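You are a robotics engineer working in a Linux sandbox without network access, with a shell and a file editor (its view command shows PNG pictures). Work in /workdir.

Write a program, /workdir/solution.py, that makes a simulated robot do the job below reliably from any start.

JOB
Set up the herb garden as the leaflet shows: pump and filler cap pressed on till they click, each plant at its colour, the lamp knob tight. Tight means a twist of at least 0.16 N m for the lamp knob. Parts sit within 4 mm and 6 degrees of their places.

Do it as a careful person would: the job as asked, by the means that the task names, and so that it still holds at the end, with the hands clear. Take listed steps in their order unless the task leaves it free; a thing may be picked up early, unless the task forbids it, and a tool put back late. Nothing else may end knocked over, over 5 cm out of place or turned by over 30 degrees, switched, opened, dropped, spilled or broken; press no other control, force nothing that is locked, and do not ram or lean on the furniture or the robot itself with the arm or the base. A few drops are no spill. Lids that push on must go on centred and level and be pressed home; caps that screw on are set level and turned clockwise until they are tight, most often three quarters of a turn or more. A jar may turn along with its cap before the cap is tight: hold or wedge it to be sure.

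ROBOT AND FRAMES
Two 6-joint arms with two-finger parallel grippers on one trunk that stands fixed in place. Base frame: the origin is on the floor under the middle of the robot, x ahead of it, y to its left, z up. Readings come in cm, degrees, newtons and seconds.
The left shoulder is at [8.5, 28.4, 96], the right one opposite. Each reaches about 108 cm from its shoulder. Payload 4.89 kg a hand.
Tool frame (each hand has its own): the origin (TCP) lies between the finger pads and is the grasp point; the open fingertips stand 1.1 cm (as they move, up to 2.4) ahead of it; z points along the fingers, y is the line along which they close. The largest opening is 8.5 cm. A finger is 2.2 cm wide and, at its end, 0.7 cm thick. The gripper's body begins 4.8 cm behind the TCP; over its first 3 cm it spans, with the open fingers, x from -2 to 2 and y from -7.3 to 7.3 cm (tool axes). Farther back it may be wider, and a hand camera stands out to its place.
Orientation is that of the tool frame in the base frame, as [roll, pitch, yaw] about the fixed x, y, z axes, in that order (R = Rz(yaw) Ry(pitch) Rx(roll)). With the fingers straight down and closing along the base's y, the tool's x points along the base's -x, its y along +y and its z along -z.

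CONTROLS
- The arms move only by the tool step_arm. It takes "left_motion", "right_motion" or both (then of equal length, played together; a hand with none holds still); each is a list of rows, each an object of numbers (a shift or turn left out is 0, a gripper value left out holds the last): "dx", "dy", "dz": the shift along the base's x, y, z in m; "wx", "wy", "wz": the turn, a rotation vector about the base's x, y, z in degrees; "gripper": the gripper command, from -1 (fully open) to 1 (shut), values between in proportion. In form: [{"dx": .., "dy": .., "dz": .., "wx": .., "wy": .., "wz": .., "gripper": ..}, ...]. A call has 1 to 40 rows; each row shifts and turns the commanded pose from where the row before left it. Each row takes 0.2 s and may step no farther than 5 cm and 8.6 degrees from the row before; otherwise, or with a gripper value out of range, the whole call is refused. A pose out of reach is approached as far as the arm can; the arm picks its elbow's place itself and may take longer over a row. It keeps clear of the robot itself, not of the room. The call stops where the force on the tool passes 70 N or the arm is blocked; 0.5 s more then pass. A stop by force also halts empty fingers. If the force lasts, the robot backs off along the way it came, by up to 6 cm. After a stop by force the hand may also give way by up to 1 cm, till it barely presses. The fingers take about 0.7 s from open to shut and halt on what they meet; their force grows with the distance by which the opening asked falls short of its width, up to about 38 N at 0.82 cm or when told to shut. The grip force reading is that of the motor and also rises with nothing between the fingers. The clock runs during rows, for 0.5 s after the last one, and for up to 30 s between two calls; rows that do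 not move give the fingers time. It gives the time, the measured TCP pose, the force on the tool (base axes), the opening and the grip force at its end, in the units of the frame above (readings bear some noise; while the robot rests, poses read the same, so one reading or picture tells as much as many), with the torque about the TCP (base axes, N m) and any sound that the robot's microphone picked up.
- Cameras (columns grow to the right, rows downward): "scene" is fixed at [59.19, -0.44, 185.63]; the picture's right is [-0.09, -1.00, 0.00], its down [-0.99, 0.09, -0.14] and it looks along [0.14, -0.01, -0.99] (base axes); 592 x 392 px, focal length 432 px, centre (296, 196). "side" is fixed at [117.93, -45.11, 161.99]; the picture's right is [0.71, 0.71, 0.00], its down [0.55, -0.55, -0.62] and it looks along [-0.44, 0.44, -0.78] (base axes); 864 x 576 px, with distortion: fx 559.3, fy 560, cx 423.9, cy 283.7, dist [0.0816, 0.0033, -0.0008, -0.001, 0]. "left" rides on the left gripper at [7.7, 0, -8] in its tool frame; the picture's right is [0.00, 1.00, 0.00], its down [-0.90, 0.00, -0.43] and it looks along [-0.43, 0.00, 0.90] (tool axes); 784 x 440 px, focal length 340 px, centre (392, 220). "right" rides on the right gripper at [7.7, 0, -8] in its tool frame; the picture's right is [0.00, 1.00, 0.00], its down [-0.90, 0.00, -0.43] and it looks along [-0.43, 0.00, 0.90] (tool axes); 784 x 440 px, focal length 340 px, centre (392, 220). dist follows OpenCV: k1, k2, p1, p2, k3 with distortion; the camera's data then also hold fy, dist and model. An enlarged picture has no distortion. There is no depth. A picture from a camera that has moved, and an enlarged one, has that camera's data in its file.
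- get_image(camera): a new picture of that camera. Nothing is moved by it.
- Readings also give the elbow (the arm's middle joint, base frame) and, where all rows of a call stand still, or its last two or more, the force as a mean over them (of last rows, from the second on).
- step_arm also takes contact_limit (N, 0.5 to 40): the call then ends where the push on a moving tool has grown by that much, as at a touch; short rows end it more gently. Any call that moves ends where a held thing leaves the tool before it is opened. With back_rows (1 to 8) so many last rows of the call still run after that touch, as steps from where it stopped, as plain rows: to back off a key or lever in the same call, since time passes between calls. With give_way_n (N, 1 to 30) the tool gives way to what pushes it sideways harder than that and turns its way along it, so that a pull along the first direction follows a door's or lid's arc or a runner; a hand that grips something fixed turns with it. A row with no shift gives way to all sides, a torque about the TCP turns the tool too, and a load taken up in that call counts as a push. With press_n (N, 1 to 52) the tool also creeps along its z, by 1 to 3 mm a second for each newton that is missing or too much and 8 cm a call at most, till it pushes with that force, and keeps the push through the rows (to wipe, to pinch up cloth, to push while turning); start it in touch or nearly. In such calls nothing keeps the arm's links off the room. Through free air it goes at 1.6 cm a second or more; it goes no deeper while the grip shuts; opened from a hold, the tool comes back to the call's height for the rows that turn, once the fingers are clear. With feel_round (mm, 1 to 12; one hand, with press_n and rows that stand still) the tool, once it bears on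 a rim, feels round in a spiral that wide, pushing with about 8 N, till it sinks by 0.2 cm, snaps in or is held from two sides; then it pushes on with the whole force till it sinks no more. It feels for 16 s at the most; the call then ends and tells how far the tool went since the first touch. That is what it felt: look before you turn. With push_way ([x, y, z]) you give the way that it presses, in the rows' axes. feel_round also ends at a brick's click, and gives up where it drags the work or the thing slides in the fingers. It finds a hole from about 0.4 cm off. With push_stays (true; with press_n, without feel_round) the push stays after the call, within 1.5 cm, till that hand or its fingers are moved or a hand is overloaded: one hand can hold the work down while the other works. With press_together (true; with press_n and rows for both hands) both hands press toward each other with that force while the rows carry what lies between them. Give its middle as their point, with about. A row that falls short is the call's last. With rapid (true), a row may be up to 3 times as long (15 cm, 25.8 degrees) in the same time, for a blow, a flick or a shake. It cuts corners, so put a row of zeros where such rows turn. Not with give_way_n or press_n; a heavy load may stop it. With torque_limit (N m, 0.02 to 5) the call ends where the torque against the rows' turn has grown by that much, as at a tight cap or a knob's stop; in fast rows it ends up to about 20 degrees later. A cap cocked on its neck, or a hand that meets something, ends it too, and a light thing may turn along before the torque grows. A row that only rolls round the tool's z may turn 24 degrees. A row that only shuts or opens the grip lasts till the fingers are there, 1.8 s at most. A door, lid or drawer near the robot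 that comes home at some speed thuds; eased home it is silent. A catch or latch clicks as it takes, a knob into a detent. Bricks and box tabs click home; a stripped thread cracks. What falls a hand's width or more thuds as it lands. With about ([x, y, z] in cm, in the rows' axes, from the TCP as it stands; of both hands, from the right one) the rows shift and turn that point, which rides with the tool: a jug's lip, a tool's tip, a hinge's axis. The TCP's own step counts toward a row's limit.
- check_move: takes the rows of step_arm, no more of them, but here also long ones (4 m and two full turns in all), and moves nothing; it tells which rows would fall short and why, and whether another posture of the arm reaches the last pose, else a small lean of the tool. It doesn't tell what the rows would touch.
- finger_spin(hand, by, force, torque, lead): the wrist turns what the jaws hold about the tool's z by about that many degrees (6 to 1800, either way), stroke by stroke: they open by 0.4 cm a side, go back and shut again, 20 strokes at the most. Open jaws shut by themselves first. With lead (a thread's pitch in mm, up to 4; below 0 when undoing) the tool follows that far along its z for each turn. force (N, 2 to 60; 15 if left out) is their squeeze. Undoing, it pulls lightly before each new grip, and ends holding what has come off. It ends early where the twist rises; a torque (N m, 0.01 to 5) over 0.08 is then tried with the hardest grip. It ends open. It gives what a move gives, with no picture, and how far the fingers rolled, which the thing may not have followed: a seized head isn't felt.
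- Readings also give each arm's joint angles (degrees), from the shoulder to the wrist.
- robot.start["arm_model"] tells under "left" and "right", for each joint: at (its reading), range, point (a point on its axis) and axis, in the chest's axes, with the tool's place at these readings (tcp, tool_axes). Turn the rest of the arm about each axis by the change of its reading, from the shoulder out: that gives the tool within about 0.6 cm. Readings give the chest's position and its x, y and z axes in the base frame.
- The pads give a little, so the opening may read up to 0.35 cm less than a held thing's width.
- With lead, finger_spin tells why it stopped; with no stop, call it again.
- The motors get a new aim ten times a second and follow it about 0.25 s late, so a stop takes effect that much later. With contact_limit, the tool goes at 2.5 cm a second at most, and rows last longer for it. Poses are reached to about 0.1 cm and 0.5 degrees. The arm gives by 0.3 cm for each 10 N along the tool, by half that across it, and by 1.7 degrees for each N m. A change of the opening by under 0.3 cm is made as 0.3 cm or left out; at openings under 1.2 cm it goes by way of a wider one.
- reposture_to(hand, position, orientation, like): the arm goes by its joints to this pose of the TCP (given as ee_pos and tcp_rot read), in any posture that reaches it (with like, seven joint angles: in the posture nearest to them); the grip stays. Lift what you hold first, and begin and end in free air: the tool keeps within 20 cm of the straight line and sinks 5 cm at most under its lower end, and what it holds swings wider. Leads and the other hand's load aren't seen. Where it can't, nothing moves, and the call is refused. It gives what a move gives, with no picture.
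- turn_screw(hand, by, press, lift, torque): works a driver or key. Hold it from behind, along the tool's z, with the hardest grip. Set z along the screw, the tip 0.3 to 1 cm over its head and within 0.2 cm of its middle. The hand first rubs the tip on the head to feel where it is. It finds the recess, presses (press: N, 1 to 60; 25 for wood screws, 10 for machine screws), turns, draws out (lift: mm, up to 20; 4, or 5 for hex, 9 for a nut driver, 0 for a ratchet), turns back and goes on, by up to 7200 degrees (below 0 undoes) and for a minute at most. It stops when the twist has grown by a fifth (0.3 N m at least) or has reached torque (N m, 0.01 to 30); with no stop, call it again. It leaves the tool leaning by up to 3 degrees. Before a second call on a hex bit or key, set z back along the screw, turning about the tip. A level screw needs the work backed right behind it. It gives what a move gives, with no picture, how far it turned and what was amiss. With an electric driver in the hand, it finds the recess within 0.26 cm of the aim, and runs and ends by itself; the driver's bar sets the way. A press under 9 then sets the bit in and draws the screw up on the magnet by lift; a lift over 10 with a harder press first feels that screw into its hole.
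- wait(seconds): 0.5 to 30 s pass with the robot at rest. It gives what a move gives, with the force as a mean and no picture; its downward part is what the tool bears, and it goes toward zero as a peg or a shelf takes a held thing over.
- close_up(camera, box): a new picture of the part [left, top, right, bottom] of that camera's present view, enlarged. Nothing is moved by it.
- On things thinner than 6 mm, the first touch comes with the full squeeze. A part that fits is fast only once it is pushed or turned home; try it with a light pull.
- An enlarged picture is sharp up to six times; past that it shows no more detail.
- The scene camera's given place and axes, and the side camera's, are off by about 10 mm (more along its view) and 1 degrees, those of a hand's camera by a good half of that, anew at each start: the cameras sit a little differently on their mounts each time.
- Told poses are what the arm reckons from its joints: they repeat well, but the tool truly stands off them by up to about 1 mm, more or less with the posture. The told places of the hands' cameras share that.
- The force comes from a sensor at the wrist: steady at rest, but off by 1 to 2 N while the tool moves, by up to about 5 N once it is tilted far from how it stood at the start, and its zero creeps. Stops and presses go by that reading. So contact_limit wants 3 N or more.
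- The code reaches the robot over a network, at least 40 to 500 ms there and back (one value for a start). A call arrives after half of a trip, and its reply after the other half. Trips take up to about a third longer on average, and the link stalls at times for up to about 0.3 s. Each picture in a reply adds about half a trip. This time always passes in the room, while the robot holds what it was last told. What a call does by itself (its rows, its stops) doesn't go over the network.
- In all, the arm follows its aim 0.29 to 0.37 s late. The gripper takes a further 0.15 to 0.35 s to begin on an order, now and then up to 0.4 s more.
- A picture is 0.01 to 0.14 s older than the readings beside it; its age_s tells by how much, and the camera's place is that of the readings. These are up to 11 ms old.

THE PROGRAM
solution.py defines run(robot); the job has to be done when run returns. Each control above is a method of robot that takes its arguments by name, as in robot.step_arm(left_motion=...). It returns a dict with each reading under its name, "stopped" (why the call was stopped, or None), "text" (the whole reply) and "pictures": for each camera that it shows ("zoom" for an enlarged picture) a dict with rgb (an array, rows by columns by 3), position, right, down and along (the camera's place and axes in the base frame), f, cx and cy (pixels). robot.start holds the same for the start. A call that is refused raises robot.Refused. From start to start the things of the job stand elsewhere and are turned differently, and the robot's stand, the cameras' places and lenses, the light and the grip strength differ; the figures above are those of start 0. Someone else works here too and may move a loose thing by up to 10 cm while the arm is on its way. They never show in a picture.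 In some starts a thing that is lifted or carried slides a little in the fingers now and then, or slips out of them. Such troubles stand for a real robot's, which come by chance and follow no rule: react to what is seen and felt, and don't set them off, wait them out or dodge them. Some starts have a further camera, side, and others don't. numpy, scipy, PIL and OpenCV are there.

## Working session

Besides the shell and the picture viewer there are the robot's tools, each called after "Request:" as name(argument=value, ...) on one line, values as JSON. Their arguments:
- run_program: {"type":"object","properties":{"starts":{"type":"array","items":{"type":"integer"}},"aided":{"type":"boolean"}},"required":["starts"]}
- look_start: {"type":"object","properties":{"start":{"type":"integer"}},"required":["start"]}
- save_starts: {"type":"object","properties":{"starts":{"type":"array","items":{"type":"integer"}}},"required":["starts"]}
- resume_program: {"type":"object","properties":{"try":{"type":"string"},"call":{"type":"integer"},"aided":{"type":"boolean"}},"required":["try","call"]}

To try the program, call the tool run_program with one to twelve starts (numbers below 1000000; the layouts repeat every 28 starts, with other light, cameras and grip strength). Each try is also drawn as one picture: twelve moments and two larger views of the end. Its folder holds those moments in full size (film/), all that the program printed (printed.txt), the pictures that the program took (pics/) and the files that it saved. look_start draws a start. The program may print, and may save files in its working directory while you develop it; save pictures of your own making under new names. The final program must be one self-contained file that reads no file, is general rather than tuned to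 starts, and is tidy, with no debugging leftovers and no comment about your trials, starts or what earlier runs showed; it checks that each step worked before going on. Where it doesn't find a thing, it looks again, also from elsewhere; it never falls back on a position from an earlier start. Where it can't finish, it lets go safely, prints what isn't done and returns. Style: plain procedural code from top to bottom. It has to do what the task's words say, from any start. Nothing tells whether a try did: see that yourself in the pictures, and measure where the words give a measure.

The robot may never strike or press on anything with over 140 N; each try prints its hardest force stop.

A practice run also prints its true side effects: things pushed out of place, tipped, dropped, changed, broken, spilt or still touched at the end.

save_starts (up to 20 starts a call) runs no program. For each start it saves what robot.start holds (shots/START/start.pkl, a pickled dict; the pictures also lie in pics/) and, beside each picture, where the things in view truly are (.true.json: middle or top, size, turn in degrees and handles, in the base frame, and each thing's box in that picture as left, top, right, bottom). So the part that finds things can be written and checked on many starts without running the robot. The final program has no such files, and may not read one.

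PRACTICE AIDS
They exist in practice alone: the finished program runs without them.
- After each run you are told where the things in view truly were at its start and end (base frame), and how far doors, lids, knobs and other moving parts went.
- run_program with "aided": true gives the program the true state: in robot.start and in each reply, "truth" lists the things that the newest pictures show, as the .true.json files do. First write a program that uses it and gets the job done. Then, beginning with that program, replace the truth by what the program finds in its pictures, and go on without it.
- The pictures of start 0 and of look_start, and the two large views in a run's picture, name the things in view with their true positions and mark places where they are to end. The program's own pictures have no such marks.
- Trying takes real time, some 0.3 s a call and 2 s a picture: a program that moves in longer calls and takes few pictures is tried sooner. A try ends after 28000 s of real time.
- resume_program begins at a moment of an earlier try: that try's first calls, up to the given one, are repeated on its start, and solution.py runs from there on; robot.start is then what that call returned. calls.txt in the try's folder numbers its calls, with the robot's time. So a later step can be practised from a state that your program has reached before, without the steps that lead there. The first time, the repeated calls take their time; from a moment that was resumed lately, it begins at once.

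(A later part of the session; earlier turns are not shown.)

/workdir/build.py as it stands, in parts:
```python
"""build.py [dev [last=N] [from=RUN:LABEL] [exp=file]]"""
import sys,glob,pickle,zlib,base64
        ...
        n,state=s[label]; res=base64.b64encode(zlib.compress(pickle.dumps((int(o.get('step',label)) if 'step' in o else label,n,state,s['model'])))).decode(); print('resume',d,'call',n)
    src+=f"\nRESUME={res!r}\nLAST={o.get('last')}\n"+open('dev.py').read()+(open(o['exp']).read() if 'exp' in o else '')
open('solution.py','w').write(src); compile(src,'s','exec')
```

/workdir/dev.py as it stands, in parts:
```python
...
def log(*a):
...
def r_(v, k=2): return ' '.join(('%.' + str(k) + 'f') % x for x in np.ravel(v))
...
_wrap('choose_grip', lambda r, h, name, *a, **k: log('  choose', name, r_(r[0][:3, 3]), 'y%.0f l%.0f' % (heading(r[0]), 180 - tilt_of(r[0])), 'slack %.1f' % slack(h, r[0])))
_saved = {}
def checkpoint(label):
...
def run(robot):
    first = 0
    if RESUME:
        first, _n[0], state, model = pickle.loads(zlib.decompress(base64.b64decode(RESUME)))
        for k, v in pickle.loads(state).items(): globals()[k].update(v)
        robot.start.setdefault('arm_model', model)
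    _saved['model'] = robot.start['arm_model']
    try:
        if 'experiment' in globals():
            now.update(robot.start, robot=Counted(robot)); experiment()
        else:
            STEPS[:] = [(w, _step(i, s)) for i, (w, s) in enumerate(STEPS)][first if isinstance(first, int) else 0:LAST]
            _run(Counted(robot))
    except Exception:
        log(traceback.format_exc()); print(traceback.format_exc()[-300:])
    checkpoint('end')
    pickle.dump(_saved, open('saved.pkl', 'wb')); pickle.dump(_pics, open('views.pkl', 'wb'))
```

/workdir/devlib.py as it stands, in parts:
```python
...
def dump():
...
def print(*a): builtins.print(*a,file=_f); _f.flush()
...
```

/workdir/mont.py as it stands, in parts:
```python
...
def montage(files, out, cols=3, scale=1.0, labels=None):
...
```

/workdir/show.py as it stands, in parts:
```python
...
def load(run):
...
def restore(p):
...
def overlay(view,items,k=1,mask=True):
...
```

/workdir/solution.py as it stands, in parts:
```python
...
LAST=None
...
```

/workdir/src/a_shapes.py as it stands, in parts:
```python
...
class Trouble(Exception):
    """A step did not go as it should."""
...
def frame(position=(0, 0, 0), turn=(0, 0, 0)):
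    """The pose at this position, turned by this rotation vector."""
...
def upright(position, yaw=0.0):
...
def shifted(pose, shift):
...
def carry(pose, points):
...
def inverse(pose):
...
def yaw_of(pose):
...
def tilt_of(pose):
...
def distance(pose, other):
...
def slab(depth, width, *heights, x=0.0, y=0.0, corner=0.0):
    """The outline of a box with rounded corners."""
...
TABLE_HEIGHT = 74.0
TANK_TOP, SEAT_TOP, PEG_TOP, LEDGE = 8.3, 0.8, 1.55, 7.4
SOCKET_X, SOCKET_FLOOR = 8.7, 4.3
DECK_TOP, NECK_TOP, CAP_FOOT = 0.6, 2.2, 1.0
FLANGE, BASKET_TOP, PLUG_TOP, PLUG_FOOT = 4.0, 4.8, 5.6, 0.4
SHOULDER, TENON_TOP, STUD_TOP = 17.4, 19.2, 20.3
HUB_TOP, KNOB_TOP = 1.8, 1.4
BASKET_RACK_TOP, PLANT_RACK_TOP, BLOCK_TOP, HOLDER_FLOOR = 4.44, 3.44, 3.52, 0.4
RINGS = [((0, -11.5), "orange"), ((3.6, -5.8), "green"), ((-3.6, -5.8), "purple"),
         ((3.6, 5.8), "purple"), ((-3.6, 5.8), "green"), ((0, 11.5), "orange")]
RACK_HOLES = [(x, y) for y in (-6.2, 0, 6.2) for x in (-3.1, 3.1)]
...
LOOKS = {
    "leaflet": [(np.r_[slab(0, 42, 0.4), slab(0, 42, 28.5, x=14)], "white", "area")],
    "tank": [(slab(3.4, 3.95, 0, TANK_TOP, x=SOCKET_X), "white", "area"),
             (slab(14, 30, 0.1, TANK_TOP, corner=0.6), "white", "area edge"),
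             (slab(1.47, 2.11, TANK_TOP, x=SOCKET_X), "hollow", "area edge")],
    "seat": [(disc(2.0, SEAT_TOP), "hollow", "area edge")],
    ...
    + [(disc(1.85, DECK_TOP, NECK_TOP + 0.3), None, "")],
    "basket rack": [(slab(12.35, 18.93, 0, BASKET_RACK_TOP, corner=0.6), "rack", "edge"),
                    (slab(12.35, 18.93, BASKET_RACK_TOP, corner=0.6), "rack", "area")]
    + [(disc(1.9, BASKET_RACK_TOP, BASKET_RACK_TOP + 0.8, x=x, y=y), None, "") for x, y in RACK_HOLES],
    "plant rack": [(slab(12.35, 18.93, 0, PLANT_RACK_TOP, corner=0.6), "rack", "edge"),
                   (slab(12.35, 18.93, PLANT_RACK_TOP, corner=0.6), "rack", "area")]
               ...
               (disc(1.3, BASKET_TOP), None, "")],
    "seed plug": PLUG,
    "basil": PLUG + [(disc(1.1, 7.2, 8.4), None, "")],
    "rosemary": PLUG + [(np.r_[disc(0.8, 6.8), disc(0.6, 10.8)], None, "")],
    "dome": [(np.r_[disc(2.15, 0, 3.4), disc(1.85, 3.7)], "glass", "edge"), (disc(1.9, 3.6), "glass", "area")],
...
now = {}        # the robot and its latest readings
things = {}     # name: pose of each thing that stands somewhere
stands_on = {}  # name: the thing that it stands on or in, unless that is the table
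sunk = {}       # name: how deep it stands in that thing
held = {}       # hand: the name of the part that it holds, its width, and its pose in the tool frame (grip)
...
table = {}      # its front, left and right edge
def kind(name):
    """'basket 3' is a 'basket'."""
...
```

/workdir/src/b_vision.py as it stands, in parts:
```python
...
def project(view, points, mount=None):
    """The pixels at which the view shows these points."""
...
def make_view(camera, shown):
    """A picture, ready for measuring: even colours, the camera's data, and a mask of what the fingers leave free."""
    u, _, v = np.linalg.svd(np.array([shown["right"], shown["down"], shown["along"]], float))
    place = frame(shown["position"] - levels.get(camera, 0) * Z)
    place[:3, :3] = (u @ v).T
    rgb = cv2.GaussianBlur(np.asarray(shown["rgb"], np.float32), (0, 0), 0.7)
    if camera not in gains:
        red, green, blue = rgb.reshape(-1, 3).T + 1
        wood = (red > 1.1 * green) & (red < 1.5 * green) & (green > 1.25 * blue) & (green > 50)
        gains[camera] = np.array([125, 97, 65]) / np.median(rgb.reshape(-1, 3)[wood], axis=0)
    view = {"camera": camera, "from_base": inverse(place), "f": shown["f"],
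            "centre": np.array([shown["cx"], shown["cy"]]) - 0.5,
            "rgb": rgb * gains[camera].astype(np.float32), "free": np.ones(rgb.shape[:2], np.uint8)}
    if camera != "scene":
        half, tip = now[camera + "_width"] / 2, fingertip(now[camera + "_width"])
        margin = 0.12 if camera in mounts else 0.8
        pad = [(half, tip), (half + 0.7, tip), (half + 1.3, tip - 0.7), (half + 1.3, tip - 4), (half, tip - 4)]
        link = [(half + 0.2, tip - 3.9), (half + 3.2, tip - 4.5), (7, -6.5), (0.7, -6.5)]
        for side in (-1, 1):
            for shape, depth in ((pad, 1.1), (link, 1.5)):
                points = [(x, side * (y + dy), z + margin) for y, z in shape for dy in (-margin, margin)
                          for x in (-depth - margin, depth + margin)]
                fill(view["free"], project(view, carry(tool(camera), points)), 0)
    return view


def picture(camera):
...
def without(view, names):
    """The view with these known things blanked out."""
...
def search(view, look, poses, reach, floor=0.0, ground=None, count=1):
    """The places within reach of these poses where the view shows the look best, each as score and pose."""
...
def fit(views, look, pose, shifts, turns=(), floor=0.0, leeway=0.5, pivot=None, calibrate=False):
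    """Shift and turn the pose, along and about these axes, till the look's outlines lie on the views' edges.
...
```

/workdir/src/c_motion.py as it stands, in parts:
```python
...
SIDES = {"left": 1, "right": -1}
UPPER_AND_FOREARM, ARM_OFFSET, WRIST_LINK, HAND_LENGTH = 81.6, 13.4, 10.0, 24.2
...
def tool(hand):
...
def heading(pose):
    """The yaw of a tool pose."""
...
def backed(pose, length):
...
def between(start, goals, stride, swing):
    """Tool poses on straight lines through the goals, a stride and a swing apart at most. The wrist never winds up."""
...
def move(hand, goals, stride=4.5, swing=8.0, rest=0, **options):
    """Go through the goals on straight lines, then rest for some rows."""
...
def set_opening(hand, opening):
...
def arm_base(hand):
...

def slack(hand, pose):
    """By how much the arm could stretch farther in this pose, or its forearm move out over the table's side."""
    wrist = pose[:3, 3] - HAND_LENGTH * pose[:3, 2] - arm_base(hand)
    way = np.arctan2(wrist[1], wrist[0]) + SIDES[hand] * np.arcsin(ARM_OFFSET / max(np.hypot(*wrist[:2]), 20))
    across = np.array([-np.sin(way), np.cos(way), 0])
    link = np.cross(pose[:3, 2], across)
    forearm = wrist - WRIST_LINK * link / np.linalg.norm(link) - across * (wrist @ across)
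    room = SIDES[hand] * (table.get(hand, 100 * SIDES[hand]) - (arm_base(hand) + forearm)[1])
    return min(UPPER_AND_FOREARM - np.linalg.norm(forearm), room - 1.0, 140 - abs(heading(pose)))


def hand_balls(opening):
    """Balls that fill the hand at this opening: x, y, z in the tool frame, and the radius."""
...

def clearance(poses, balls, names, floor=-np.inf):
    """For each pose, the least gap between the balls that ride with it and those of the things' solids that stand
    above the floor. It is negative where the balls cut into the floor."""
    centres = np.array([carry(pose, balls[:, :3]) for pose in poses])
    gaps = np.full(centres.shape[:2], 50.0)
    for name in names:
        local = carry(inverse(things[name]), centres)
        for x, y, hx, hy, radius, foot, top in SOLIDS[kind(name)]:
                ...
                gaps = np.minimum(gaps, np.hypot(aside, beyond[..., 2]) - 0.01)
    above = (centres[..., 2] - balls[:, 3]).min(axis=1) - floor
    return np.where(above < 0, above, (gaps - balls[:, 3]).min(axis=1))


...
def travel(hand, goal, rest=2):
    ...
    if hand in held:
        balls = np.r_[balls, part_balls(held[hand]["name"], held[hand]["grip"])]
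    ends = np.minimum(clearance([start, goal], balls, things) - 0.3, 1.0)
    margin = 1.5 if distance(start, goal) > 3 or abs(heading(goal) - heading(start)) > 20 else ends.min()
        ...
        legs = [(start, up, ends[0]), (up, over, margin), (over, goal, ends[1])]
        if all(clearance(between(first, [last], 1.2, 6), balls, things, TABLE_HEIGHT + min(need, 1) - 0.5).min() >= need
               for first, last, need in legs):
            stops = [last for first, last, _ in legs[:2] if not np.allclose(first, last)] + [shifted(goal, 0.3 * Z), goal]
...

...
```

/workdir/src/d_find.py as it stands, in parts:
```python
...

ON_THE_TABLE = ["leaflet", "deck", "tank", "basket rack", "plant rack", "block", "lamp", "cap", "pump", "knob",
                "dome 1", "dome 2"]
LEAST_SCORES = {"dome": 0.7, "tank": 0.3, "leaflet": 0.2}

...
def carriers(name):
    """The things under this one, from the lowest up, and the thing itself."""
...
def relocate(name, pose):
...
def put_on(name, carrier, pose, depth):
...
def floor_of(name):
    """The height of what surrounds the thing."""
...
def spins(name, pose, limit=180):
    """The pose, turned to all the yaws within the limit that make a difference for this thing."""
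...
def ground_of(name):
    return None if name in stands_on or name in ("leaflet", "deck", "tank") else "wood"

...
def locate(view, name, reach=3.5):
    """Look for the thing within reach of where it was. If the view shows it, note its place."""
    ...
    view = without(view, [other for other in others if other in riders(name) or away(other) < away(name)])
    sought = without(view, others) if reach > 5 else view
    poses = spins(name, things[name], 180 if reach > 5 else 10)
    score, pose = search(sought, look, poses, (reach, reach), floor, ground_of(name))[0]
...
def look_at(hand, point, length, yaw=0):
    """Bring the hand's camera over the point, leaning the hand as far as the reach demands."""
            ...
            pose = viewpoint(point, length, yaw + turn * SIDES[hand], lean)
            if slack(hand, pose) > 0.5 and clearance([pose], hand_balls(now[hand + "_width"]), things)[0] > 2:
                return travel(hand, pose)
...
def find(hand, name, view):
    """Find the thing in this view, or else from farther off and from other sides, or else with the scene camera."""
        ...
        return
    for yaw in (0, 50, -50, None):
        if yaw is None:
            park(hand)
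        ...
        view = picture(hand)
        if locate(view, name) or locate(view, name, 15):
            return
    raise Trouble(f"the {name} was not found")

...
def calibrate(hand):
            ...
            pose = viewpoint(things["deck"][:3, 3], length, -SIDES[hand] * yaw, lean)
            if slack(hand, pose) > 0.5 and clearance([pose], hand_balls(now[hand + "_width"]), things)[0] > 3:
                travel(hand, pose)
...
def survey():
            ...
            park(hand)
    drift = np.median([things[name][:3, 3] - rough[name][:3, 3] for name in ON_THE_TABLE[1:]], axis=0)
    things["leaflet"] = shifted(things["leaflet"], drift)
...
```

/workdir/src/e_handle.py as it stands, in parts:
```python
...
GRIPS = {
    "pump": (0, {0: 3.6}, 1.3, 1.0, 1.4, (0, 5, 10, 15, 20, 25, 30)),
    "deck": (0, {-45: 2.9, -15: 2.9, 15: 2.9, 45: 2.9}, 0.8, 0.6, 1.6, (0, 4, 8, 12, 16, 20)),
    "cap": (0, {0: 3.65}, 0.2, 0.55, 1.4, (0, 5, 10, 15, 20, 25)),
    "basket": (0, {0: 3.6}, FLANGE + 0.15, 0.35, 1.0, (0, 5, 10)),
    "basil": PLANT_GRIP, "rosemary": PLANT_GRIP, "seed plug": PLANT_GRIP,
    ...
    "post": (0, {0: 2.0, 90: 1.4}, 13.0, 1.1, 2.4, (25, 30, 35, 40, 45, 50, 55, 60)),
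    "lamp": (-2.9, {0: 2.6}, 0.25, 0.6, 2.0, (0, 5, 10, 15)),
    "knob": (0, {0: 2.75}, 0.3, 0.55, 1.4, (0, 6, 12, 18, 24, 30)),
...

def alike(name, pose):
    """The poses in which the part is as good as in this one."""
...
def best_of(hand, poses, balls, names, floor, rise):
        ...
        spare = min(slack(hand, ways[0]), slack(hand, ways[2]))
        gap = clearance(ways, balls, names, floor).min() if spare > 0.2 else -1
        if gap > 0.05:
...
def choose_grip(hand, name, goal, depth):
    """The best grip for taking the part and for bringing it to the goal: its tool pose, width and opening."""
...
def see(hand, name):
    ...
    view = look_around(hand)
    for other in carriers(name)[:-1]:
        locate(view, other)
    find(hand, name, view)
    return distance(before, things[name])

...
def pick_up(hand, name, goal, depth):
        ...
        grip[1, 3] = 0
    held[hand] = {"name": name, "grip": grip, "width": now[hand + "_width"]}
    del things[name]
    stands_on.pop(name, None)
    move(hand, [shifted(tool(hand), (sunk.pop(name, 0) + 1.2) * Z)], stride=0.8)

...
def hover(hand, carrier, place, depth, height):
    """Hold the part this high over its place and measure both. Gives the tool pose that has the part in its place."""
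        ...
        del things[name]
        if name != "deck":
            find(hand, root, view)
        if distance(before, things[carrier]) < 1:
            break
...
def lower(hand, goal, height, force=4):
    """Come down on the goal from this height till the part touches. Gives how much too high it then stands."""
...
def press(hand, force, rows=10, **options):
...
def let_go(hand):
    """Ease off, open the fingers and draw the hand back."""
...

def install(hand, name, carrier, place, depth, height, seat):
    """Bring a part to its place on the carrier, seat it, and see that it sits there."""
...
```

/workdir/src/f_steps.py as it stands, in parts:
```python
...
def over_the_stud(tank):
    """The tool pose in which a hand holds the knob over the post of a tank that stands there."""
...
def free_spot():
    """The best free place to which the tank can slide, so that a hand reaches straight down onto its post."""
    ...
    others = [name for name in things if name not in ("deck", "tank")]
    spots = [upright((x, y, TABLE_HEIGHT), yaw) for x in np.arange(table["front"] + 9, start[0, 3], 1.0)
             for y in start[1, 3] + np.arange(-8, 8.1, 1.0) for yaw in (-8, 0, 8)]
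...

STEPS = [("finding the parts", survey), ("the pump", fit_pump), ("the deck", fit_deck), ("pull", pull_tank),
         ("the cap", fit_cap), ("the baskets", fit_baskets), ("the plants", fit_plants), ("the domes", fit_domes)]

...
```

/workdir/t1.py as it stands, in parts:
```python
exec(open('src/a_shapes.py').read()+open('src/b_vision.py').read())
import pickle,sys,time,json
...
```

View /workdir/v/a.png

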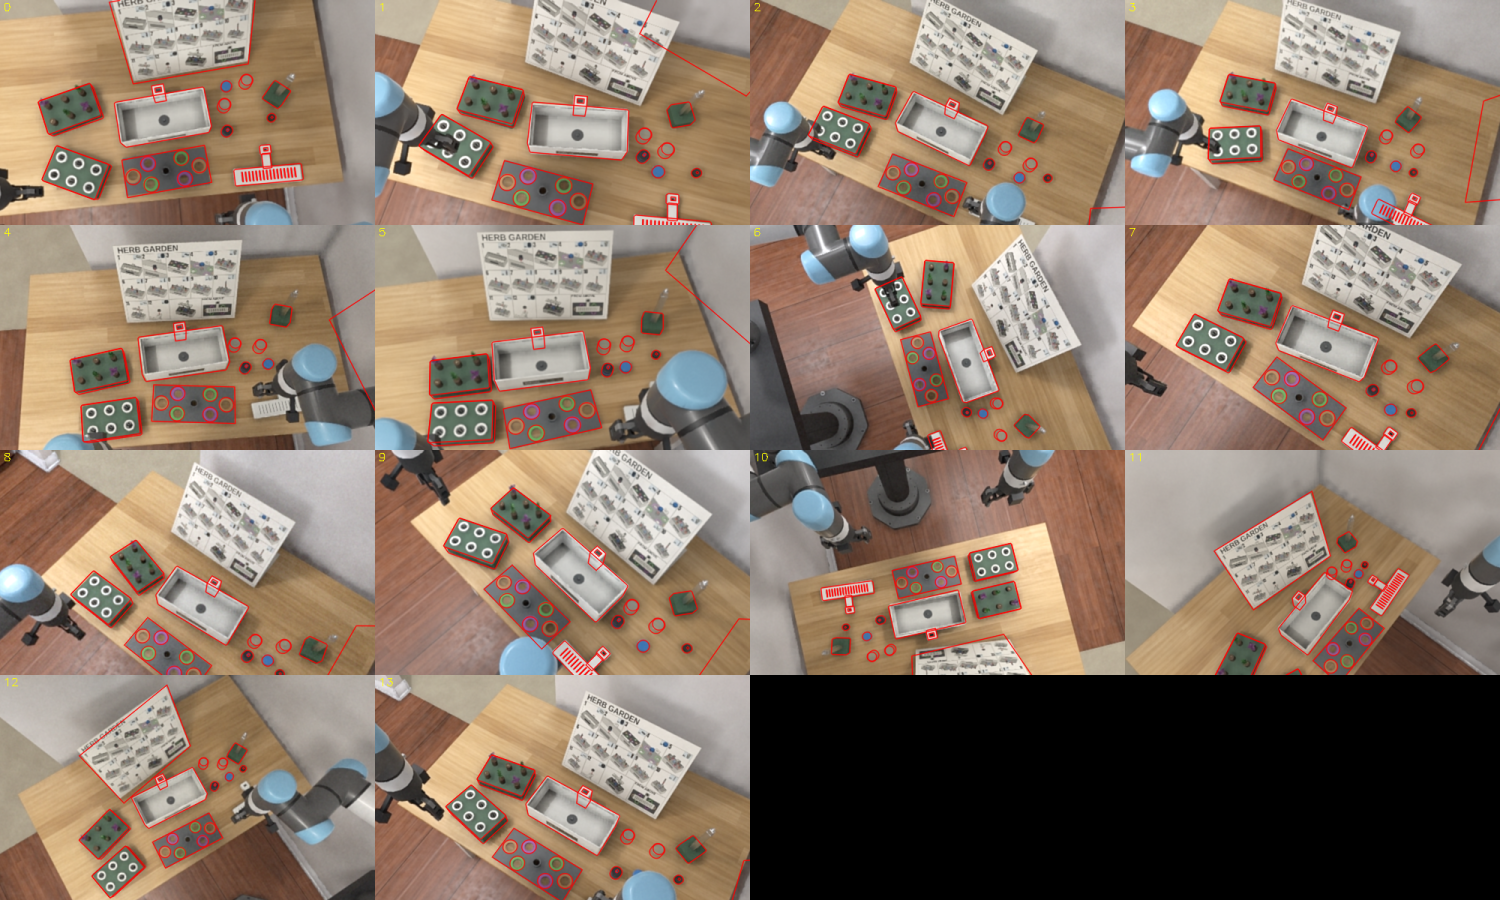

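```bash
cd /workdir && cat > sub.py <<'EOF'
def sub(f,a,b):
    s=open(f).read(); assert s.count(a)==1,(f,a,s.count(a)); open(f,'w').write(s.replace(a,b))
A,B,C,D,E,F='src/a_shapes.py','src/b_vision.py','src/c_motion.py','src/d_find.py','src/e_handle.py','src/f_steps.py'
EOF
python3 - <<'EOF'
from sub import *
sub(A,'''[(np.r_[slab(0, 42, 0.4), slab(0, 42, 28.5, x=14)], "white", "area")],''','''[(np.r_[slab(0, 42, 0.4), slab(0, 42, 10.4, x=5)], "white", "area edge"),
                (np.r_[slab(0, 44, 9.4, x=4.5), slab(0, 44, 28.5, x=14)], None, "")],''')
EOF
cat > t7.py <<'EOF'
exec(open('show.py').read().split("if __name__")[0])
L=pickle.load(open('layouts.pkl','rb')); ims=[]
for n in range(14):
    st=pickle.load(open(f'shots/{n}/start.pkl','rb'))
    for d in (things,stands_on,sunk,gains,table): d.clear()
    now.update(st); things.update(L[n][0]); del things['leaflet']
    v=make_view('scene',st['pictures']['scene'])
    s,p=search(without(v,things),LOOKS['leaflet'],spins('leaflet',upright(things['tank'][:3,3]+17*X),20),(15,25),ground='wood')[0]
    p2,q=fit([without(v,things)],LOOKS['leaflet'],p,[X,Y],[Z],leeway=1.5)
    print(n,'%.2f'%s,p[:2,3].round(),round(yaw_of(p)),'%.2f'%q,p2[:2,3].round(1),round(yaw_of(p2)),(inverse(things['tank'])@p2)[:2,3].round())
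    L[n][0]['leaflet']=p2
    c=project(v,p[:3,3]).astype(int); im=overlay(v,[('leaflet',p2,0)]); ims.append(np.pad(im,((200,200),(200,200),(0,0)))[c[1]+80:c[1]+300,c[0]+70:c[0]+330])
montage(ims,'v/a.png',7,.8); pickle.dump(L,open('layouts.pkl','wb'))
EOF
python3 t7.py
```

```text
0 0.78 [102.  -7.] 5 0.85 [102.4  -7. ] 5 [ 16. -13.]
1 0.75 [107.   8.] -10 0.96 [107.8   7.8] -8 [19. -0.]
2 0.79 [109.  10.] -5 0.90 [108.7  10.9] -5 [18.  3.]
3 0.70 [110.  12.] 5 0.86 [111.2  12.6] 1 [21.  7.]
4 0.75 [106.   3.] 0 0.86 [106.2   3.2] -1 [15. -2.]
5 0.75 [108.  -1.] -5 1.00 [108.4  -1.2] -7 [18. -5.]
6 0.79 [106.  10.] 5 1.00 [105.9  10.3] 6 [16. 10.]
7 0.75 [105.   0.] 5 1.00 [105.    0.5] 4 [16. -5.]
8 0.81 [108.  11.] 0 0.85 [108.1  12.3] -1 [20.  8.]
9 0.75 [105.   5.] 0 1.00 [105.4   5.3] 1 [17.  1.]
10 0.71 [103.  13.] -5 1.00 [102.9  13.1] -7 [17. 12.]
11 0.76 [102.  -3.] -10 1.00 [102.2  -3.2] -10 [17. -7.]
12 0.75 [104.   1.] 5 0.98 [103.9   0.7] 6 [16.  0.]
13 0.76 [108.  -2.] 0 1.00 [108.3  -2.2] -2 [17. -5.]
```

View /workdir/v/a.png

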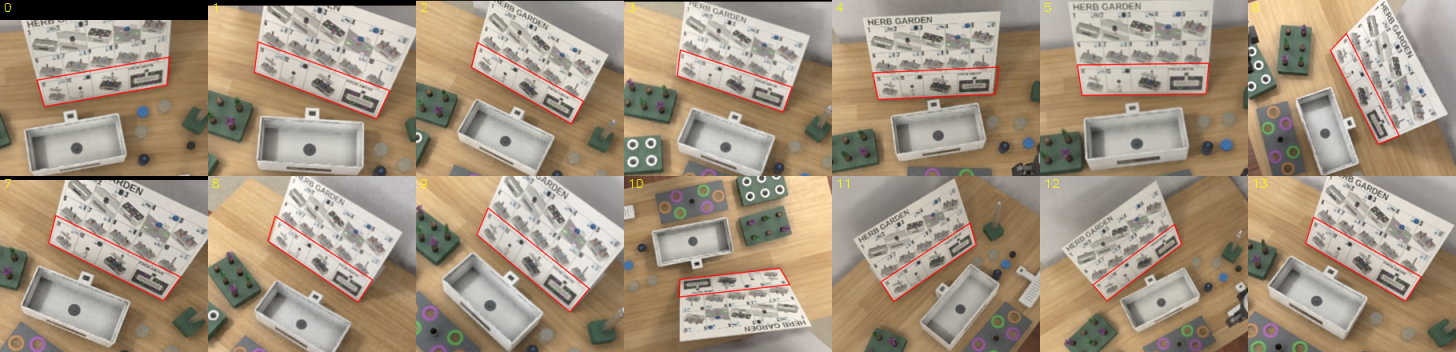

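```bash
cd /workdir && python3 - <<'EOF'
from sub import *
sub(D,'name in ("leaflet", "deck", "tank")','name in ("deck", "tank")')
sub(D,', "leaflet": 0.2}',', "leaflet": 0.5}')
EOF
cat > t8.py <<'EOF'
exec(open('show.py').read().split("if __name__")[0])
for n in range(14):
    st=pickle.load(open(f'shots/{n}/start.pkl','rb'))
    for d in (things,stands_on,sunk,gains,table): d.clear()
    now.update(st); v=make_view('scene',st['pictures']['scene'])
    r=search(v,LOOKS['leaflet'],spins('leaflet',upright((90,0,74))),(35,60),ground='wood',count=12)
    print(n,[('%.2f'%s,*p[:2,3].round().astype(int).tolist(),round(yaw_of(p))) for s,p in r[:1]+[x for x in r if distance(x[1],r[0][1])>15][:1]])
EOF
time python3 t8.py
```

```text
0 [('0.79', 102, -7, 5), ('0.56', 78, 9, 5)]
1 [('0.74', 107, 8, -5), ('0.47', 99, -54, -90)]
2 [('0.80', 109, 11, -5), ('0.49', 82, 11, 5)]
3 [('0.68', 110, 12, 5), ('0.61', 83, 2, 0)]
4 [('0.74', 106, 3, 0), ('0.51', 85, 1, 5)]
5 [('0.75', 108, -1, -5), ('0.53', 83, 8, 0)]
6 [('0.77', 106, 10, 5), ('0.55', 83, -4, 0)]
7 [('0.75', 105, 0, 5), ('0.56', 120, 27, -70)]
8 [('0.76', 108, 11, 0), ('0.55', 82, -3, 5)]
9 [('0.74', 105, 5, 0), ('0.60', 82, 0, 0)]
10 [('0.52', 103, 13, -5), ('0.49', 78, -4, 0)]
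11 [('0.74', 102, -3, -10), ('0.54', 77, 2, 5)]
12 [('0.73', 104, 1, 5), ('0.53', 81, 0, -5)]
13 [('0.74', 107, -3, 0), ('0.56', 84, -2, 0)]
real	0m57.422s
user	0m57.123s
sys	0m0.520s
```

```bash
cd /workdir && cat > t8.py <<'EOF'
exec(open('show.py').read().split("if __name__")[0])
for n in range(14):
    st=pickle.load(open(f'shots/{n}/start.pkl','rb'))
    for d in (things,stands_on,sunk,gains,table): d.clear()
    now.update(st); v=make_view('scene',st['pictures']['scene']); o=[]
    for name in ('tank','leaflet'):
        r=search(without(v,things),LOOKS[name],spins(name,upright((90,0,74)),30),(35,60),ground='wood',count=10); things[name]=r[0][1]
        o+=[('%.2f'%s,*p[:2,3].round().astype(int).tolist(),round(yaw_of(p))) for s,p in r[:1]+[x for x in r if distance(x[1],r[0][1])>15][:1]]
    print(n,*o)
EOF
time python3 t8.py
```

```text
0 ('0.72', 85, 4, 5) ('0.27', 65, -30, 15) ('0.79', 102, -7, 5) ('0.35', 127, 41, -5)
1 ('0.61', 90, 5, 10) ('0.28', 59, -53, 20) ('0.74', 107, 8, -5)
2 ('0.74', 91, 8, 0) ('0.80', 109, 11, -5)
3 ('0.47', 91, 6, 0) ('0.71', 110, 12, 5) ('0.53', 56, -61, 20)
4 ('0.73', 91, 4, 5) ('0.74', 106, 3, 0)
5 ('0.59', 90, 3, 0) ('0.76', 108, -1, -5)
6 ('0.70', 90, 0, 0) ('0.34', 56, -52, 10) ('0.79', 106, 10, 5) ('0.49', 65, -42, 0)
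7 ('0.69', 88, 2, 10) ('0.32', 70, -26, -10) ('0.75', 105, 0, 5) ('0.55', 62, -38, -5)
8 ('0.72', 88, 3, 5) ('0.18', 88, -60, 30) ('0.80', 108, 11, 0)
9 ('0.56', 89, 4, 0) ('0.28', 68, -21, 5) ('0.75', 105, 5, 0)
10 ('0.48', 86, 1, 0) ('0.31', 70, -36, -10) ('0.70', 102, 13, -5) ('0.46', 65, -30, -5)
11 ('0.63', 84, 2, 5) ('0.26', 69, -24, 10) ('0.75', 102, -3, -10) ('0.33', 127, 34, 5)
12 ('0.67', 88, 2, -5) ('0.25', 109, 8, 10) ('0.73', 104, 1, 5)
13 ('0.71', 91, 3, 0) ('0.21', 80, -60, 30) ('0.74', 107, -3, 0)
real	1m44.552s
user	1m43.898s
sys	0m0.900s
```

```bash
cd /workdir && python3 - <<'EOF'
from sub import *
sub(D,'''["leaflet", "deck", "tank", "basket rack", "plant rack", "block", "lamp", "cap", "pump", "knob",''','''["deck", "tank", "basket rack", "plant rack", "block", "lamp", "leaflet", "cap", "pump", "knob",''')
sub(D,'name in stands_on or name in ("deck", "tank")','name in stands_on or name == "deck"')
sub(D,'{"dome": 0.7, "tank": 0.3, "leaflet": 0.5}','{"dome": 0.7, "tank": 0.3, "leaflet": 0.55}')
sub(D,'for name in ON_THE_TABLE[1:]]','for name in ON_THE_TABLE if name != "leaflet"]')
EOF
cat > plan1.py <<'EOF'
exec(open('show.py').read().split("if __name__")[0])
import types,time
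L=pickle.load(open('layouts.pkl','rb'))
def tryg(hand,name,goal,depth):
    try:
        p,w,o=choose_grip(hand,name,goal,depth); return '%s y%.0f l%.0f'%(name[:4],heading(p),180-tilt_of(p))
    except Trouble: return name[:4].upper()+'!!'
for n in [int(a) for a in sys.argv[1:]] or range(14):
    st=pickle.load(open(f'shots/{n}/start.pkl','rb'))
    for d in (things,stands_on,sunk,gains,table): d.clear()
    now.update(st,robot=types.SimpleNamespace(start=st)); things.update(L[n][0]); table.update(L[n][1])
    true=[t for t in json.load(open(f'shots/{n}/pics/000_scene.true.json'))['things'] if 'tank' in t['name']][0] if (json:=__import__('json')) else 0
    tk=upright((*true['centre'][:2],74),true['yaw']+90)@frame((-1.7,0,0)); off=tk[:3,3]-things['tank'][:3,3]
    for k in things: things[k]=shifted(things[k],off)
    table.update(front=table['front']+off[0],left=table['left']+off[1],right=table['right']+off[1])
    things.setdefault('lamp',upright((76,-28,74))); things.setdefault('knob',upright((87,-36,74))); things.setdefault('cap',upright((84,-26,74)))
    put_on("post", "block", things["block"] @ frame(HOLDER_FLOOR * Z), BLOCK_TOP - HOLDER_FLOOR)
    for i,(x,y) in enumerate(RACK_HOLES,1):
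        put_on(f"basket {i}","basket rack",things["basket rack"]@frame((x,y,BASKET_RACK_TOP-FLANGE)),FLANGE)
        put_on(f"{('basil','rosemary','seed plug')[(i+n)%3]} {(i-1)//3+1}","plant rack",things["plant rack"]@frame((x,y,HOLDER_FLOOR)),PLANT_RACK_TOP-HOLDER_FLOOR)
    o=[]
    def inst(hand,name,carrier,place,depth,show=True):
        r=tryg(hand,name,things[carrier]@place,depth)
        if show or '!' in r: o.append(r)
        put_on(name,carrier,things[carrier]@place,depth)
    inst('right','pump','tank',frame(SEAT_TOP*Z),0); del things['pump'],stands_on['pump']
    o.append(tryg('left','deck',things['tank']@frame(LEDGE*Z),0)); things['deck']=things['tank']@frame(LEDGE*Z); put_on('tank','deck',things['tank'],0)
    try: spot=free_spot()[1]
    except Trouble: print(n,'NO SPOT'); continue
    o.append('spot(%.0f,%.0f,%.0f)'%(*spot[:2,3],yaw_of(spot))); o.append(tryg('left','deck',spot@frame(LEDGE*Z),0)); relocate('deck',spot@frame(LEDGE*Z))
    inst('right','cap','deck',frame(CAP_FOOT*Z),0)
    for i,((x,y),_) in enumerate(RINGS,1): inst('left',f'basket {i}','deck',frame((x,y,DECK_TOP-FLANGE)),FLANGE,False)
    for plant,colour in (("basil","purple"),("rosemary","green"),("seed plug","orange")):
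        for k,b in enumerate([f"basket {i}" for i,r in enumerate(RINGS,1) if r[1]==colour],1): inst('left',f'{plant} {k}',b,frame(PLUG_FOOT*Z),BASKET_TOP-PLUG_FOOT,False)
    for k,((x,y),_) in enumerate([r for r in RINGS if r[1]=='orange'],1): inst('right',f'dome {k}','deck',frame((x,y,DECK_TOP)),0)
    o.append('blk(%.0f,%.0f,%.0f)'%(*things['block'][:2,3],yaw_of(things['block'])))
    for yw in (0,90):
        things['post']=things['block']@upright(HOLDER_FLOOR*Z,yw); o.append(tryg('right','post',things['tank']@frame((SOCKET_X,0,SOCKET_FLOOR)),TANK_TOP-SOCKET_FLOOR))
    put_on('post','tank',things['tank']@frame((SOCKET_X,0,SOCKET_FLOOR)),TANK_TOP-SOCKET_FLOOR)
    inst('right','lamp','post',frame(SHOULDER*Z),0); inst('right','knob','lamp',frame(HUB_TOP*Z),0)
    o.append('%.1f %.1f'%tuple(slack(h,over_the_stud(things['tank'])) for h in SIDES))
    print(n,' | '.join(o),flush=True)
EOF
time (python3 plan1.py 0 1 2 3 4 5 6 > p1.txt & python3 plan1.py 7 8 9 10 11 12 13 > p2.txt; wait); cat p1.txt p2.txt
```

```text
0 pump y30 l10 | deck y-10 l0 | spot(72,-0,0) | deck y-10 l0 | cap y-30 l10 | dome y-0 l0 | dome y-0 l6 | blk(93,-36,-40) | post y-40 l25 | post y-40 l25 | lamp y-0 l0 | knob y-0 l0 | 0.9 1.1
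1 pump y45 l10 | deck y-15 l4 | spot(73,-1,0) | deck y-5 l4 | cap y-0 l0 | dome y-0 l0 | dome y-0 l0 | blk(104,-28,25) | post y25 l25 | post y25 l25 | lamp y10 l0 | knob y-0 l0 | -0.2 1.1
2 pump y45 l15 | deck y-10 l4 | spot(77,9,8) | deck y-15 l4 | cap y-0 l0 | dome y-0 l0 | dome y-0 l12 | blk(105,-24,0) | post y-0 l30 | post y-0 l45 | lamp y-0 l15 | knob y-0 l24 | 1.0 -8.1
3 pump y60 l10 | deck y-15 l0 | spot(73,-3,0) | deck y-15 l0 | cap y-0 l0 | dome y-0 l0 | dome y-0 l6 | blk(106,-23,-20) | post y-20 l40 | post y-20 l40 | lamp y-5 l0 | knob y-0 l0 | -1.4 1.2
4 pump y15 l15 | deck y-20 l8 | spot(71,2,0) | deck y-10 l8 | cap y-0 l0 | dome y-0 l6 | dome y-0 l0 | blk(105,-34,-15) | post y-15 l30 | post y-15 l30 | lamp y-0 l0 | knob y-0 l0 | 2.7 1.2
5 pump y45 l10 | deck y-10 l4 | spot(71,2,0) | deck y-15 l4 | cap y-0 l0 | dome y-0 l0 | dome y-0 l0 | blk(100,-37,-15) | post y-15 l25 | post y-15 l25 | lamp y-0 l0 | knob y-0 l0 | 3.0 1.1
6 pump y45 l10 | deck y-20 l4 | spot(72,-1,0) | deck y-15 l4 | cap y-0 l0 | dome y-0 l0 | dome y-0 l0 | blk(102,-30,25) | post y25 l25 | post y25 l25 | lamp y-0 l0 | knob y-0 l0 | 0.3 1.2
7 pump y30 l10 | deck y-20 l4 | spot(71,2,0) | deck y-5 l4 | cap y-15 l0 | dome y-0 l0 | dome y-0 l0 | blk(104,-30,-20) | post y-20 l30 | post y-20 l30 | lamp y-5 l0 | knob y-0 l0 | 2.7 1.0
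8 pump y15 l15 | deck y-15 l4 | spot(72,1,-8) | deck y-10 l4 | cap y30 l0 | dome y-0 l0 | dome y-0 l0 | blk(101,-36,10) | post y10 l25 | post y10 l25 | lamp y-0 l0 | knob y-0 l0 | 1.1 1.4
9 pump y60 l10 | deck y-15 l4 | spot(77,9,8) | deck y-15 l4 | cap y-0 l0 | dome y-0 l0 | dome y-0 l12 | blk(107,-28,-35) | post y-35 l45 | post y55 l45 | lamp y-0 l15 | knob y-0 l24 | 1.1 -8.2
10 pump y60 l5 | deck y-15 l4 | spot(72,-0,0) | deck y-15 l4 | cap y-0 l0 | dome y-0 l18 | dome y-0 l12 | blk(93,-38,-15) | post y-15 l25 | post y-15 l25 | lamp y-5 l0 | knob y-0 l0 | 1.1 1.3
11 pump y75 l0 | deck y-15 l0 | spot(70,3,0) | deck y-10 l0 | cap y-30 l0 | dome y15 l0 | dome y-0 l0 | blk(99,-34,-15) | post y-15 l25 | post y-15 l25 | lamp y5 l0 | knob y-0 l0 | 4.0 1.4
12 pump y45 l15 | deck y10 l8 | spot(70,3,0) | deck y10 l8 | cap y-0 l0 | dome y-0 l6 | dome y-45 l0 | blk(92,-35,25) | post y25 l25 | post y-65 l25 | lamp y-0 l0 | knob y-0 l0 | 3.6 1.1
13 pump y-0 l10 | deck y-15 l4 | spot(71,2,0) | deck y-15 l4 | cap y-0 l0 | dome y-0 l0 | dome y-0 l0 | blk(101,-38,-25) | post y-25 l25 | post y-25 l25 | lamp y-0 l0 | knob y-0 l0 | 2.4 1.0
real	0m44.666s
user	1m24.910s
sys	0m0.614s
```

```bash
cd /workdir && cat > t9.py <<'EOF'
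exec(open('show.py').read().split("if __name__")[0])
ims=[]
for run,i in ((8,38),(8,40),(8,45),(11,87)):
    p=load(run)[i]; v=restore(p); blk=upright((92.58,-36.52,74),-37.85); o=[]
    for yw in (0,90):
        pose=blk@upright(HOLDER_FLOOR*Z,yw); f,q=fit([v],LOOKS['post'],pose,[X,Y],[],77.52,leeway=.3); o.append((round(q,2),(f-pose)[:2,3].round(2)))
    print(i,o)
    c=project(v,carry(blk,9*Z)).astype(int); im=overlay(v,[],2,False); ims.append(np.pad(im,((400,400),(400,400),(0,0)))[2*c[1]+180:2*c[1]+620,2*c[0]+180:2*c[0]+620])
montage(ims,'v/a.png',4,.8)
EOF
python3 t9.py
```

```text
38 [(1.0, array([-0.06,  0.06])), (0.53, array([ 0.24, -0.15]))]
40 [(0.77, array([-0.02,  0.04])), (0.62, array([-0.25,  0.09]))]
45 [(0.98, array([-0.04,  0.03])), (0.59, array([0.4 , 0.07]))]
87 [(0.77, array([-0., -0.])), (0.6, array([-0.26,  1.01]))]
```

View /workdir/v/a.png

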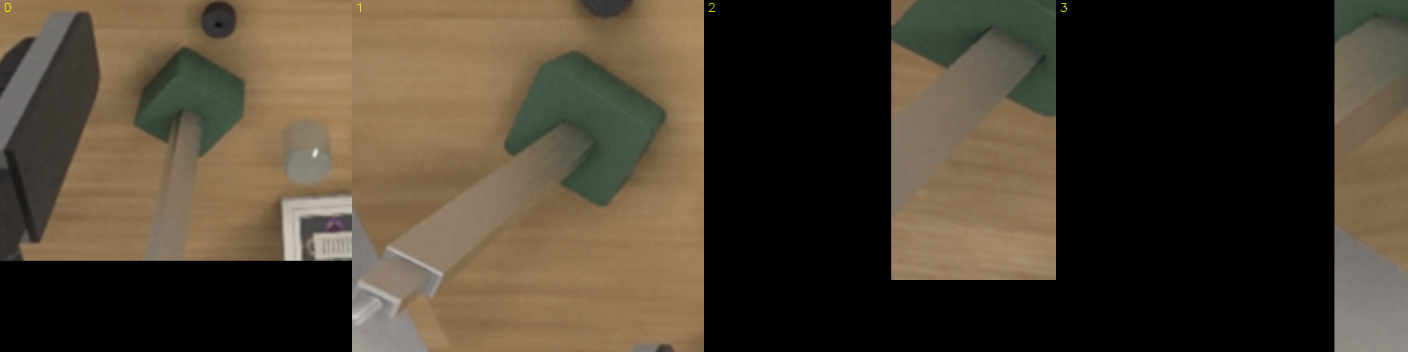

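```bash
cd /workdir && python3 - <<'EOF'
from sub import *
# --- arm geometry
sub(C,'''def slack(hand, pose):
    """By how much the arm could stretch farther in this pose, or its forearm move out over the table's side."""
    wrist = pose[:3, 3] - HAND_LENGTH * pose[:3, 2] - arm_base(hand)
    way = np.arctan2(wrist[1], wrist[0]) + SIDES[hand] * np.arcsin(ARM_OFFSET / max(np.hypot(*wrist[:2]), 20))
    across = np.array([-np.sin(way), np.cos(way), 0])
    link = np.cross(pose[:3, 2], across)
    forearm = wrist - WRIST_LINK * link / np.linalg.norm(link) - across * (wrist @ across)
    room = SIDES[hand] * (table.get(hand, 100 * SIDES[hand]) - (arm_base(hand) + forearm)[1])
    return min(UPPER_AND_FOREARM - np.linalg.norm(forearm), room - 1.0, 140 - abs(heading(pose)))
''','''def wrist_joints(hand, pose):
    """Where the wrist's last and middle joint and the forearm's end are with the tool in this pose."""
    last = pose[:3, 3] - HAND_LENGTH * pose[:3, 2] - arm_base(hand)
    way = np.arctan2(last[1], last[0]) + SIDES[hand] * np.arcsin(ARM_OFFSET / max(np.hypot(*last[:2]), 20))
    across = np.array([-np.sin(way), np.cos(way), 0])
    link = np.cross(pose[:3, 2], across)
    middle = last - WRIST_LINK * link / np.linalg.norm(link)
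    return arm_base(hand) + np.array([last, middle, middle - across * (last @ across)])


def slack(hand, pose):
    """By how much the arm could stretch farther in this pose, or its forearm move out over the table's side."""
    forearm = wrist_joints(hand, pose)[2]
    room = SIDES[hand] * (table.get(hand, 100 * SIDES[hand]) - forearm[1])
    return min(UPPER_AND_FOREARM - np.linalg.norm(forearm - arm_base(hand)), room - 1.0, 140 - abs(heading(pose)))


def arm_balls(hand, pose):
    """Balls that fill the wrist and the forearm, in the base frame."""
    last, middle, forearm = wrist_joints(hand, pose)
    centres = np.r_[np.linspace(last, 1.3 * middle - 0.3 * last, 4), np.linspace(middle, forearm, 4),
                    np.linspace(forearm, 0.6 * forearm + 0.4 * arm_base(hand), 8)]
    return np.c_[centres, np.full(len(centres), 4.3)]
''')
sub(C,'''def clearance(poses, balls, names, floor=-np.inf):
    """For each pose, the least gap between the balls that ride with it and those of the things' solids that stand
    above the floor. It is negative where the balls cut into the floor."""
    centres = np.array([carry(pose, balls[:, :3]) for pose in poses])
''','''def clearance(hand, poses, balls, names, floor=-np.inf):
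    """For each pose, the least gap from the balls that ride with it, and from the hand's arm, to those of the things'
    solids that stand above the floor. It is negative where the balls cut into the floor."""
    balls = np.array([np.r_[np.c_[carry(pose, balls[:, :3]), balls[:, 3]], arm_balls(hand, pose) if hand else balls[:0]]
                      for pose in poses])
    centres, radii = balls[..., :3], balls[..., 3]
''')
sub(C,'''    above = (centres[..., 2] - balls[:, 3]).min(axis=1) - floor
    return np.where(above < 0, above, (gaps - balls[:, 3]).min(axis=1))''','''    above = (centres[..., 2] - radii).min(axis=1) - floor
    return np.where(above < 0, above, (gaps - radii).min(axis=1))''')
sub(C,'clearance([start, goal], balls, things)','clearance(hand, [start, goal], balls, things)')
sub(C,'''if all(clearance(between(first, [last], 1.2, 6), balls, things, TABLE_HEIGHT + min(need, 1) - 0.5).min() >= need
               for first, last, need in legs):''','''if all(clearance(hand, between(first, [last], 1.2, 6), balls, things, TABLE_HEIGHT).min() >= need
               for first, last, need in legs):''')
sub(D,'clearance([pose], hand_balls(now[hand + "_width"]), things)[0] > 2','clearance(hand, [pose], hand_balls(now[hand + "_width"]), things)[0] > 2')
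sub(D,'clearance([pose], hand_balls(now[hand + "_width"]), things)[0] > 3','clearance(hand, [pose], hand_balls(now[hand + "_width"]), things)[0] > 3')
sub(E,'clearance(ways,','clearance(hand, ways,')
s=open(F).read(); s=s.replace('clearance(','clearance(None, '); open(F,'w').write(s)
sub(F,'table["front"] + 9','table["front"] + 8')
# --- locate the post by its outline alone
sub(D,'''    sought = without(view, others) if reach > 5 else view
''','''    if name == "post":
        pose, share = fit([view], look, things[name], [X, Y], floor=floor, leeway=0.3)
        things[name] = pose if share > 0.55 else things[name]
        return share > 0.55
    sought = without(view, others) if reach > 5 else view
''')
sub(E,'''    for other in carriers(name)[:-1]:
        locate(view, other)
    find(hand, name, view)
''','''    for other in carriers(name):
        view = find(hand, other, view)
''')
sub(D,'''        return
    for yaw in (0, 50, -50, None):''','''        return view
    for yaw in (0, 50, -50, None):''')
sub(D,'''locate(view, name, 15):
            return
''','''locate(view, name, 15):
            return view
''')
sub(E,'"lamp": (-2.9,','"lamp": (-3.2,')
sub(E,'''    held[hand] = {"name": name, "grip": grip, "width": now[hand + "_width"]}
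    del things[name]
    stands_on.pop(name, None)
    move(hand, [shifted(tool(hand), (sunk.pop(name, 0) + 1.2) * Z)], stride=0.8)''','''    held[hand] = {"name": name, "grip": grip, "width": now[hand + "_width"],
                  "origin": (stands_on.pop(name, None), things.pop(name), sunk.get(name, 0))}
    move(hand, [shifted(tool(hand), (sunk.pop(name, 0) + 1.2) * Z)], stride=0.8)''')
s=open(E).read(); s=s[:s.index('def install')]+'''def recover(hand):
    """Find the part that has left the fingers."""
    part = held.pop(hand)
    name, (carrier, pose, depth) = part["name"], part["origin"]
    things[name] = pose
    if carrier:
        put_on(name, carrier, pose, depth)
    set_opening(hand, part["width"] + GRIPS[kind(name)][4])
    move(hand, [backed(tool(hand), 6)], stride=1.5)


def install(hand, name, carrier, place, depth, height, seat):
    """Bring a part to its place on the carrier, seat it, and see that it sits there."""
    for _ in range(4):
        try:
            if hand not in held:
                pick_up(hand, name, things[carrier] @ place, depth)
            goal = hover(hand, carrier, place, depth, height)
            seat(hand, goal, depth)
            put_on(name, carrier, things[carrier] @ place, depth)
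            let_go(hand)
            view = picture(hand)
            locate(view, carriers(carrier)[0])
            locate(view, name)
            now["off"] = (inverse(things[carrier] @ place) @ things[name])[:3, 3]
            return
        except Slipped as trouble:
            print(f"{name}: {trouble}")
            recover(hand)
        except Trouble as trouble:
            print(f"{name}: {trouble}")
            if hand not in held:
                set_opening(hand, max(GRIPS[kind(name)][1].values()) + GRIPS[kind(name)][4])
            move(hand, [shifted(tool(hand), 3 * Z)], stride=1.0)
    raise Trouble(f"the {name} could not be put in its place")


'''
open(E,'w').write(s)
sub(E,'''        if name != "deck":
            find(hand, root, view)
''','''        if name not in ("deck", "lamp", "knob"):
            view = find(hand, root, view)
        if name in MARKS:
            things[carrier] = fit([view], LOOKS[MARKS[name]], things[carrier], [X, Y], leeway=0.3)[0]
''')
sub(E,'def alike(','MARKS = {"pump": "seat", "post": "socket"}\n\n\ndef alike(')
sub(F,'''STEPS = [''','''def feel_in(hand, goal, depth):
    if lower(hand, goal, depth + 0.5) > 0.5:
        press(hand, 12, feel_round=4)


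def fit_post():
    yaw = (yaw_of(things["block"]) + 45) % 90 - 45
    look_at("right", things["block"][:3, 3] + 8 * Z, 30, yaw)
    view = find("right", "block", picture("right"))
    poses = [things["block"] @ upright(HOLDER_FLOOR * Z, yaw) for yaw in (0, 90)]
    things["post"] = max(poses, key=lambda pose: fit([view], LOOKS["post"], pose, [], floor=floor_of("post"), leeway=0.3)[1])
    depth = TANK_TOP - SOCKET_FLOOR
    install("right", "post", "tank", frame((SOCKET_X, 0, SOCKET_FLOOR)), depth, depth + 0.8, feel_in)


STEPS = [''')
sub(F,'("the domes", fit_domes)]','("the domes", fit_domes),\n         ("the post", fit_post)]')
sub(F,'pose, [], floor','pose, [X, Y], floor')
sub('dev.py',"[first if isinstance(first, int) else 0:LAST]","\n            STEPS[:] = [s for i, s in enumerate(STEPS) if i not in SKIP and (first if isinstance(first, int) else 0) <= i < (LAST or 99)]")
sub('build.py',"LAST={o.get('last')}\\n","LAST={o.get('last')}\\nSKIP=[{o.get('skip','')}]\\n")
sub('dev.py',"_saved = {}","_print = print\ndef print(*a): log('PRINT', *a); _print(*a)\n_saved = {}")
sub('dev.py',"print(traceback.format_exc()[-300:])","_print(traceback.format_exc()[-200:])")
EOF
python3 build.py dev
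```

```text
(no output)
```

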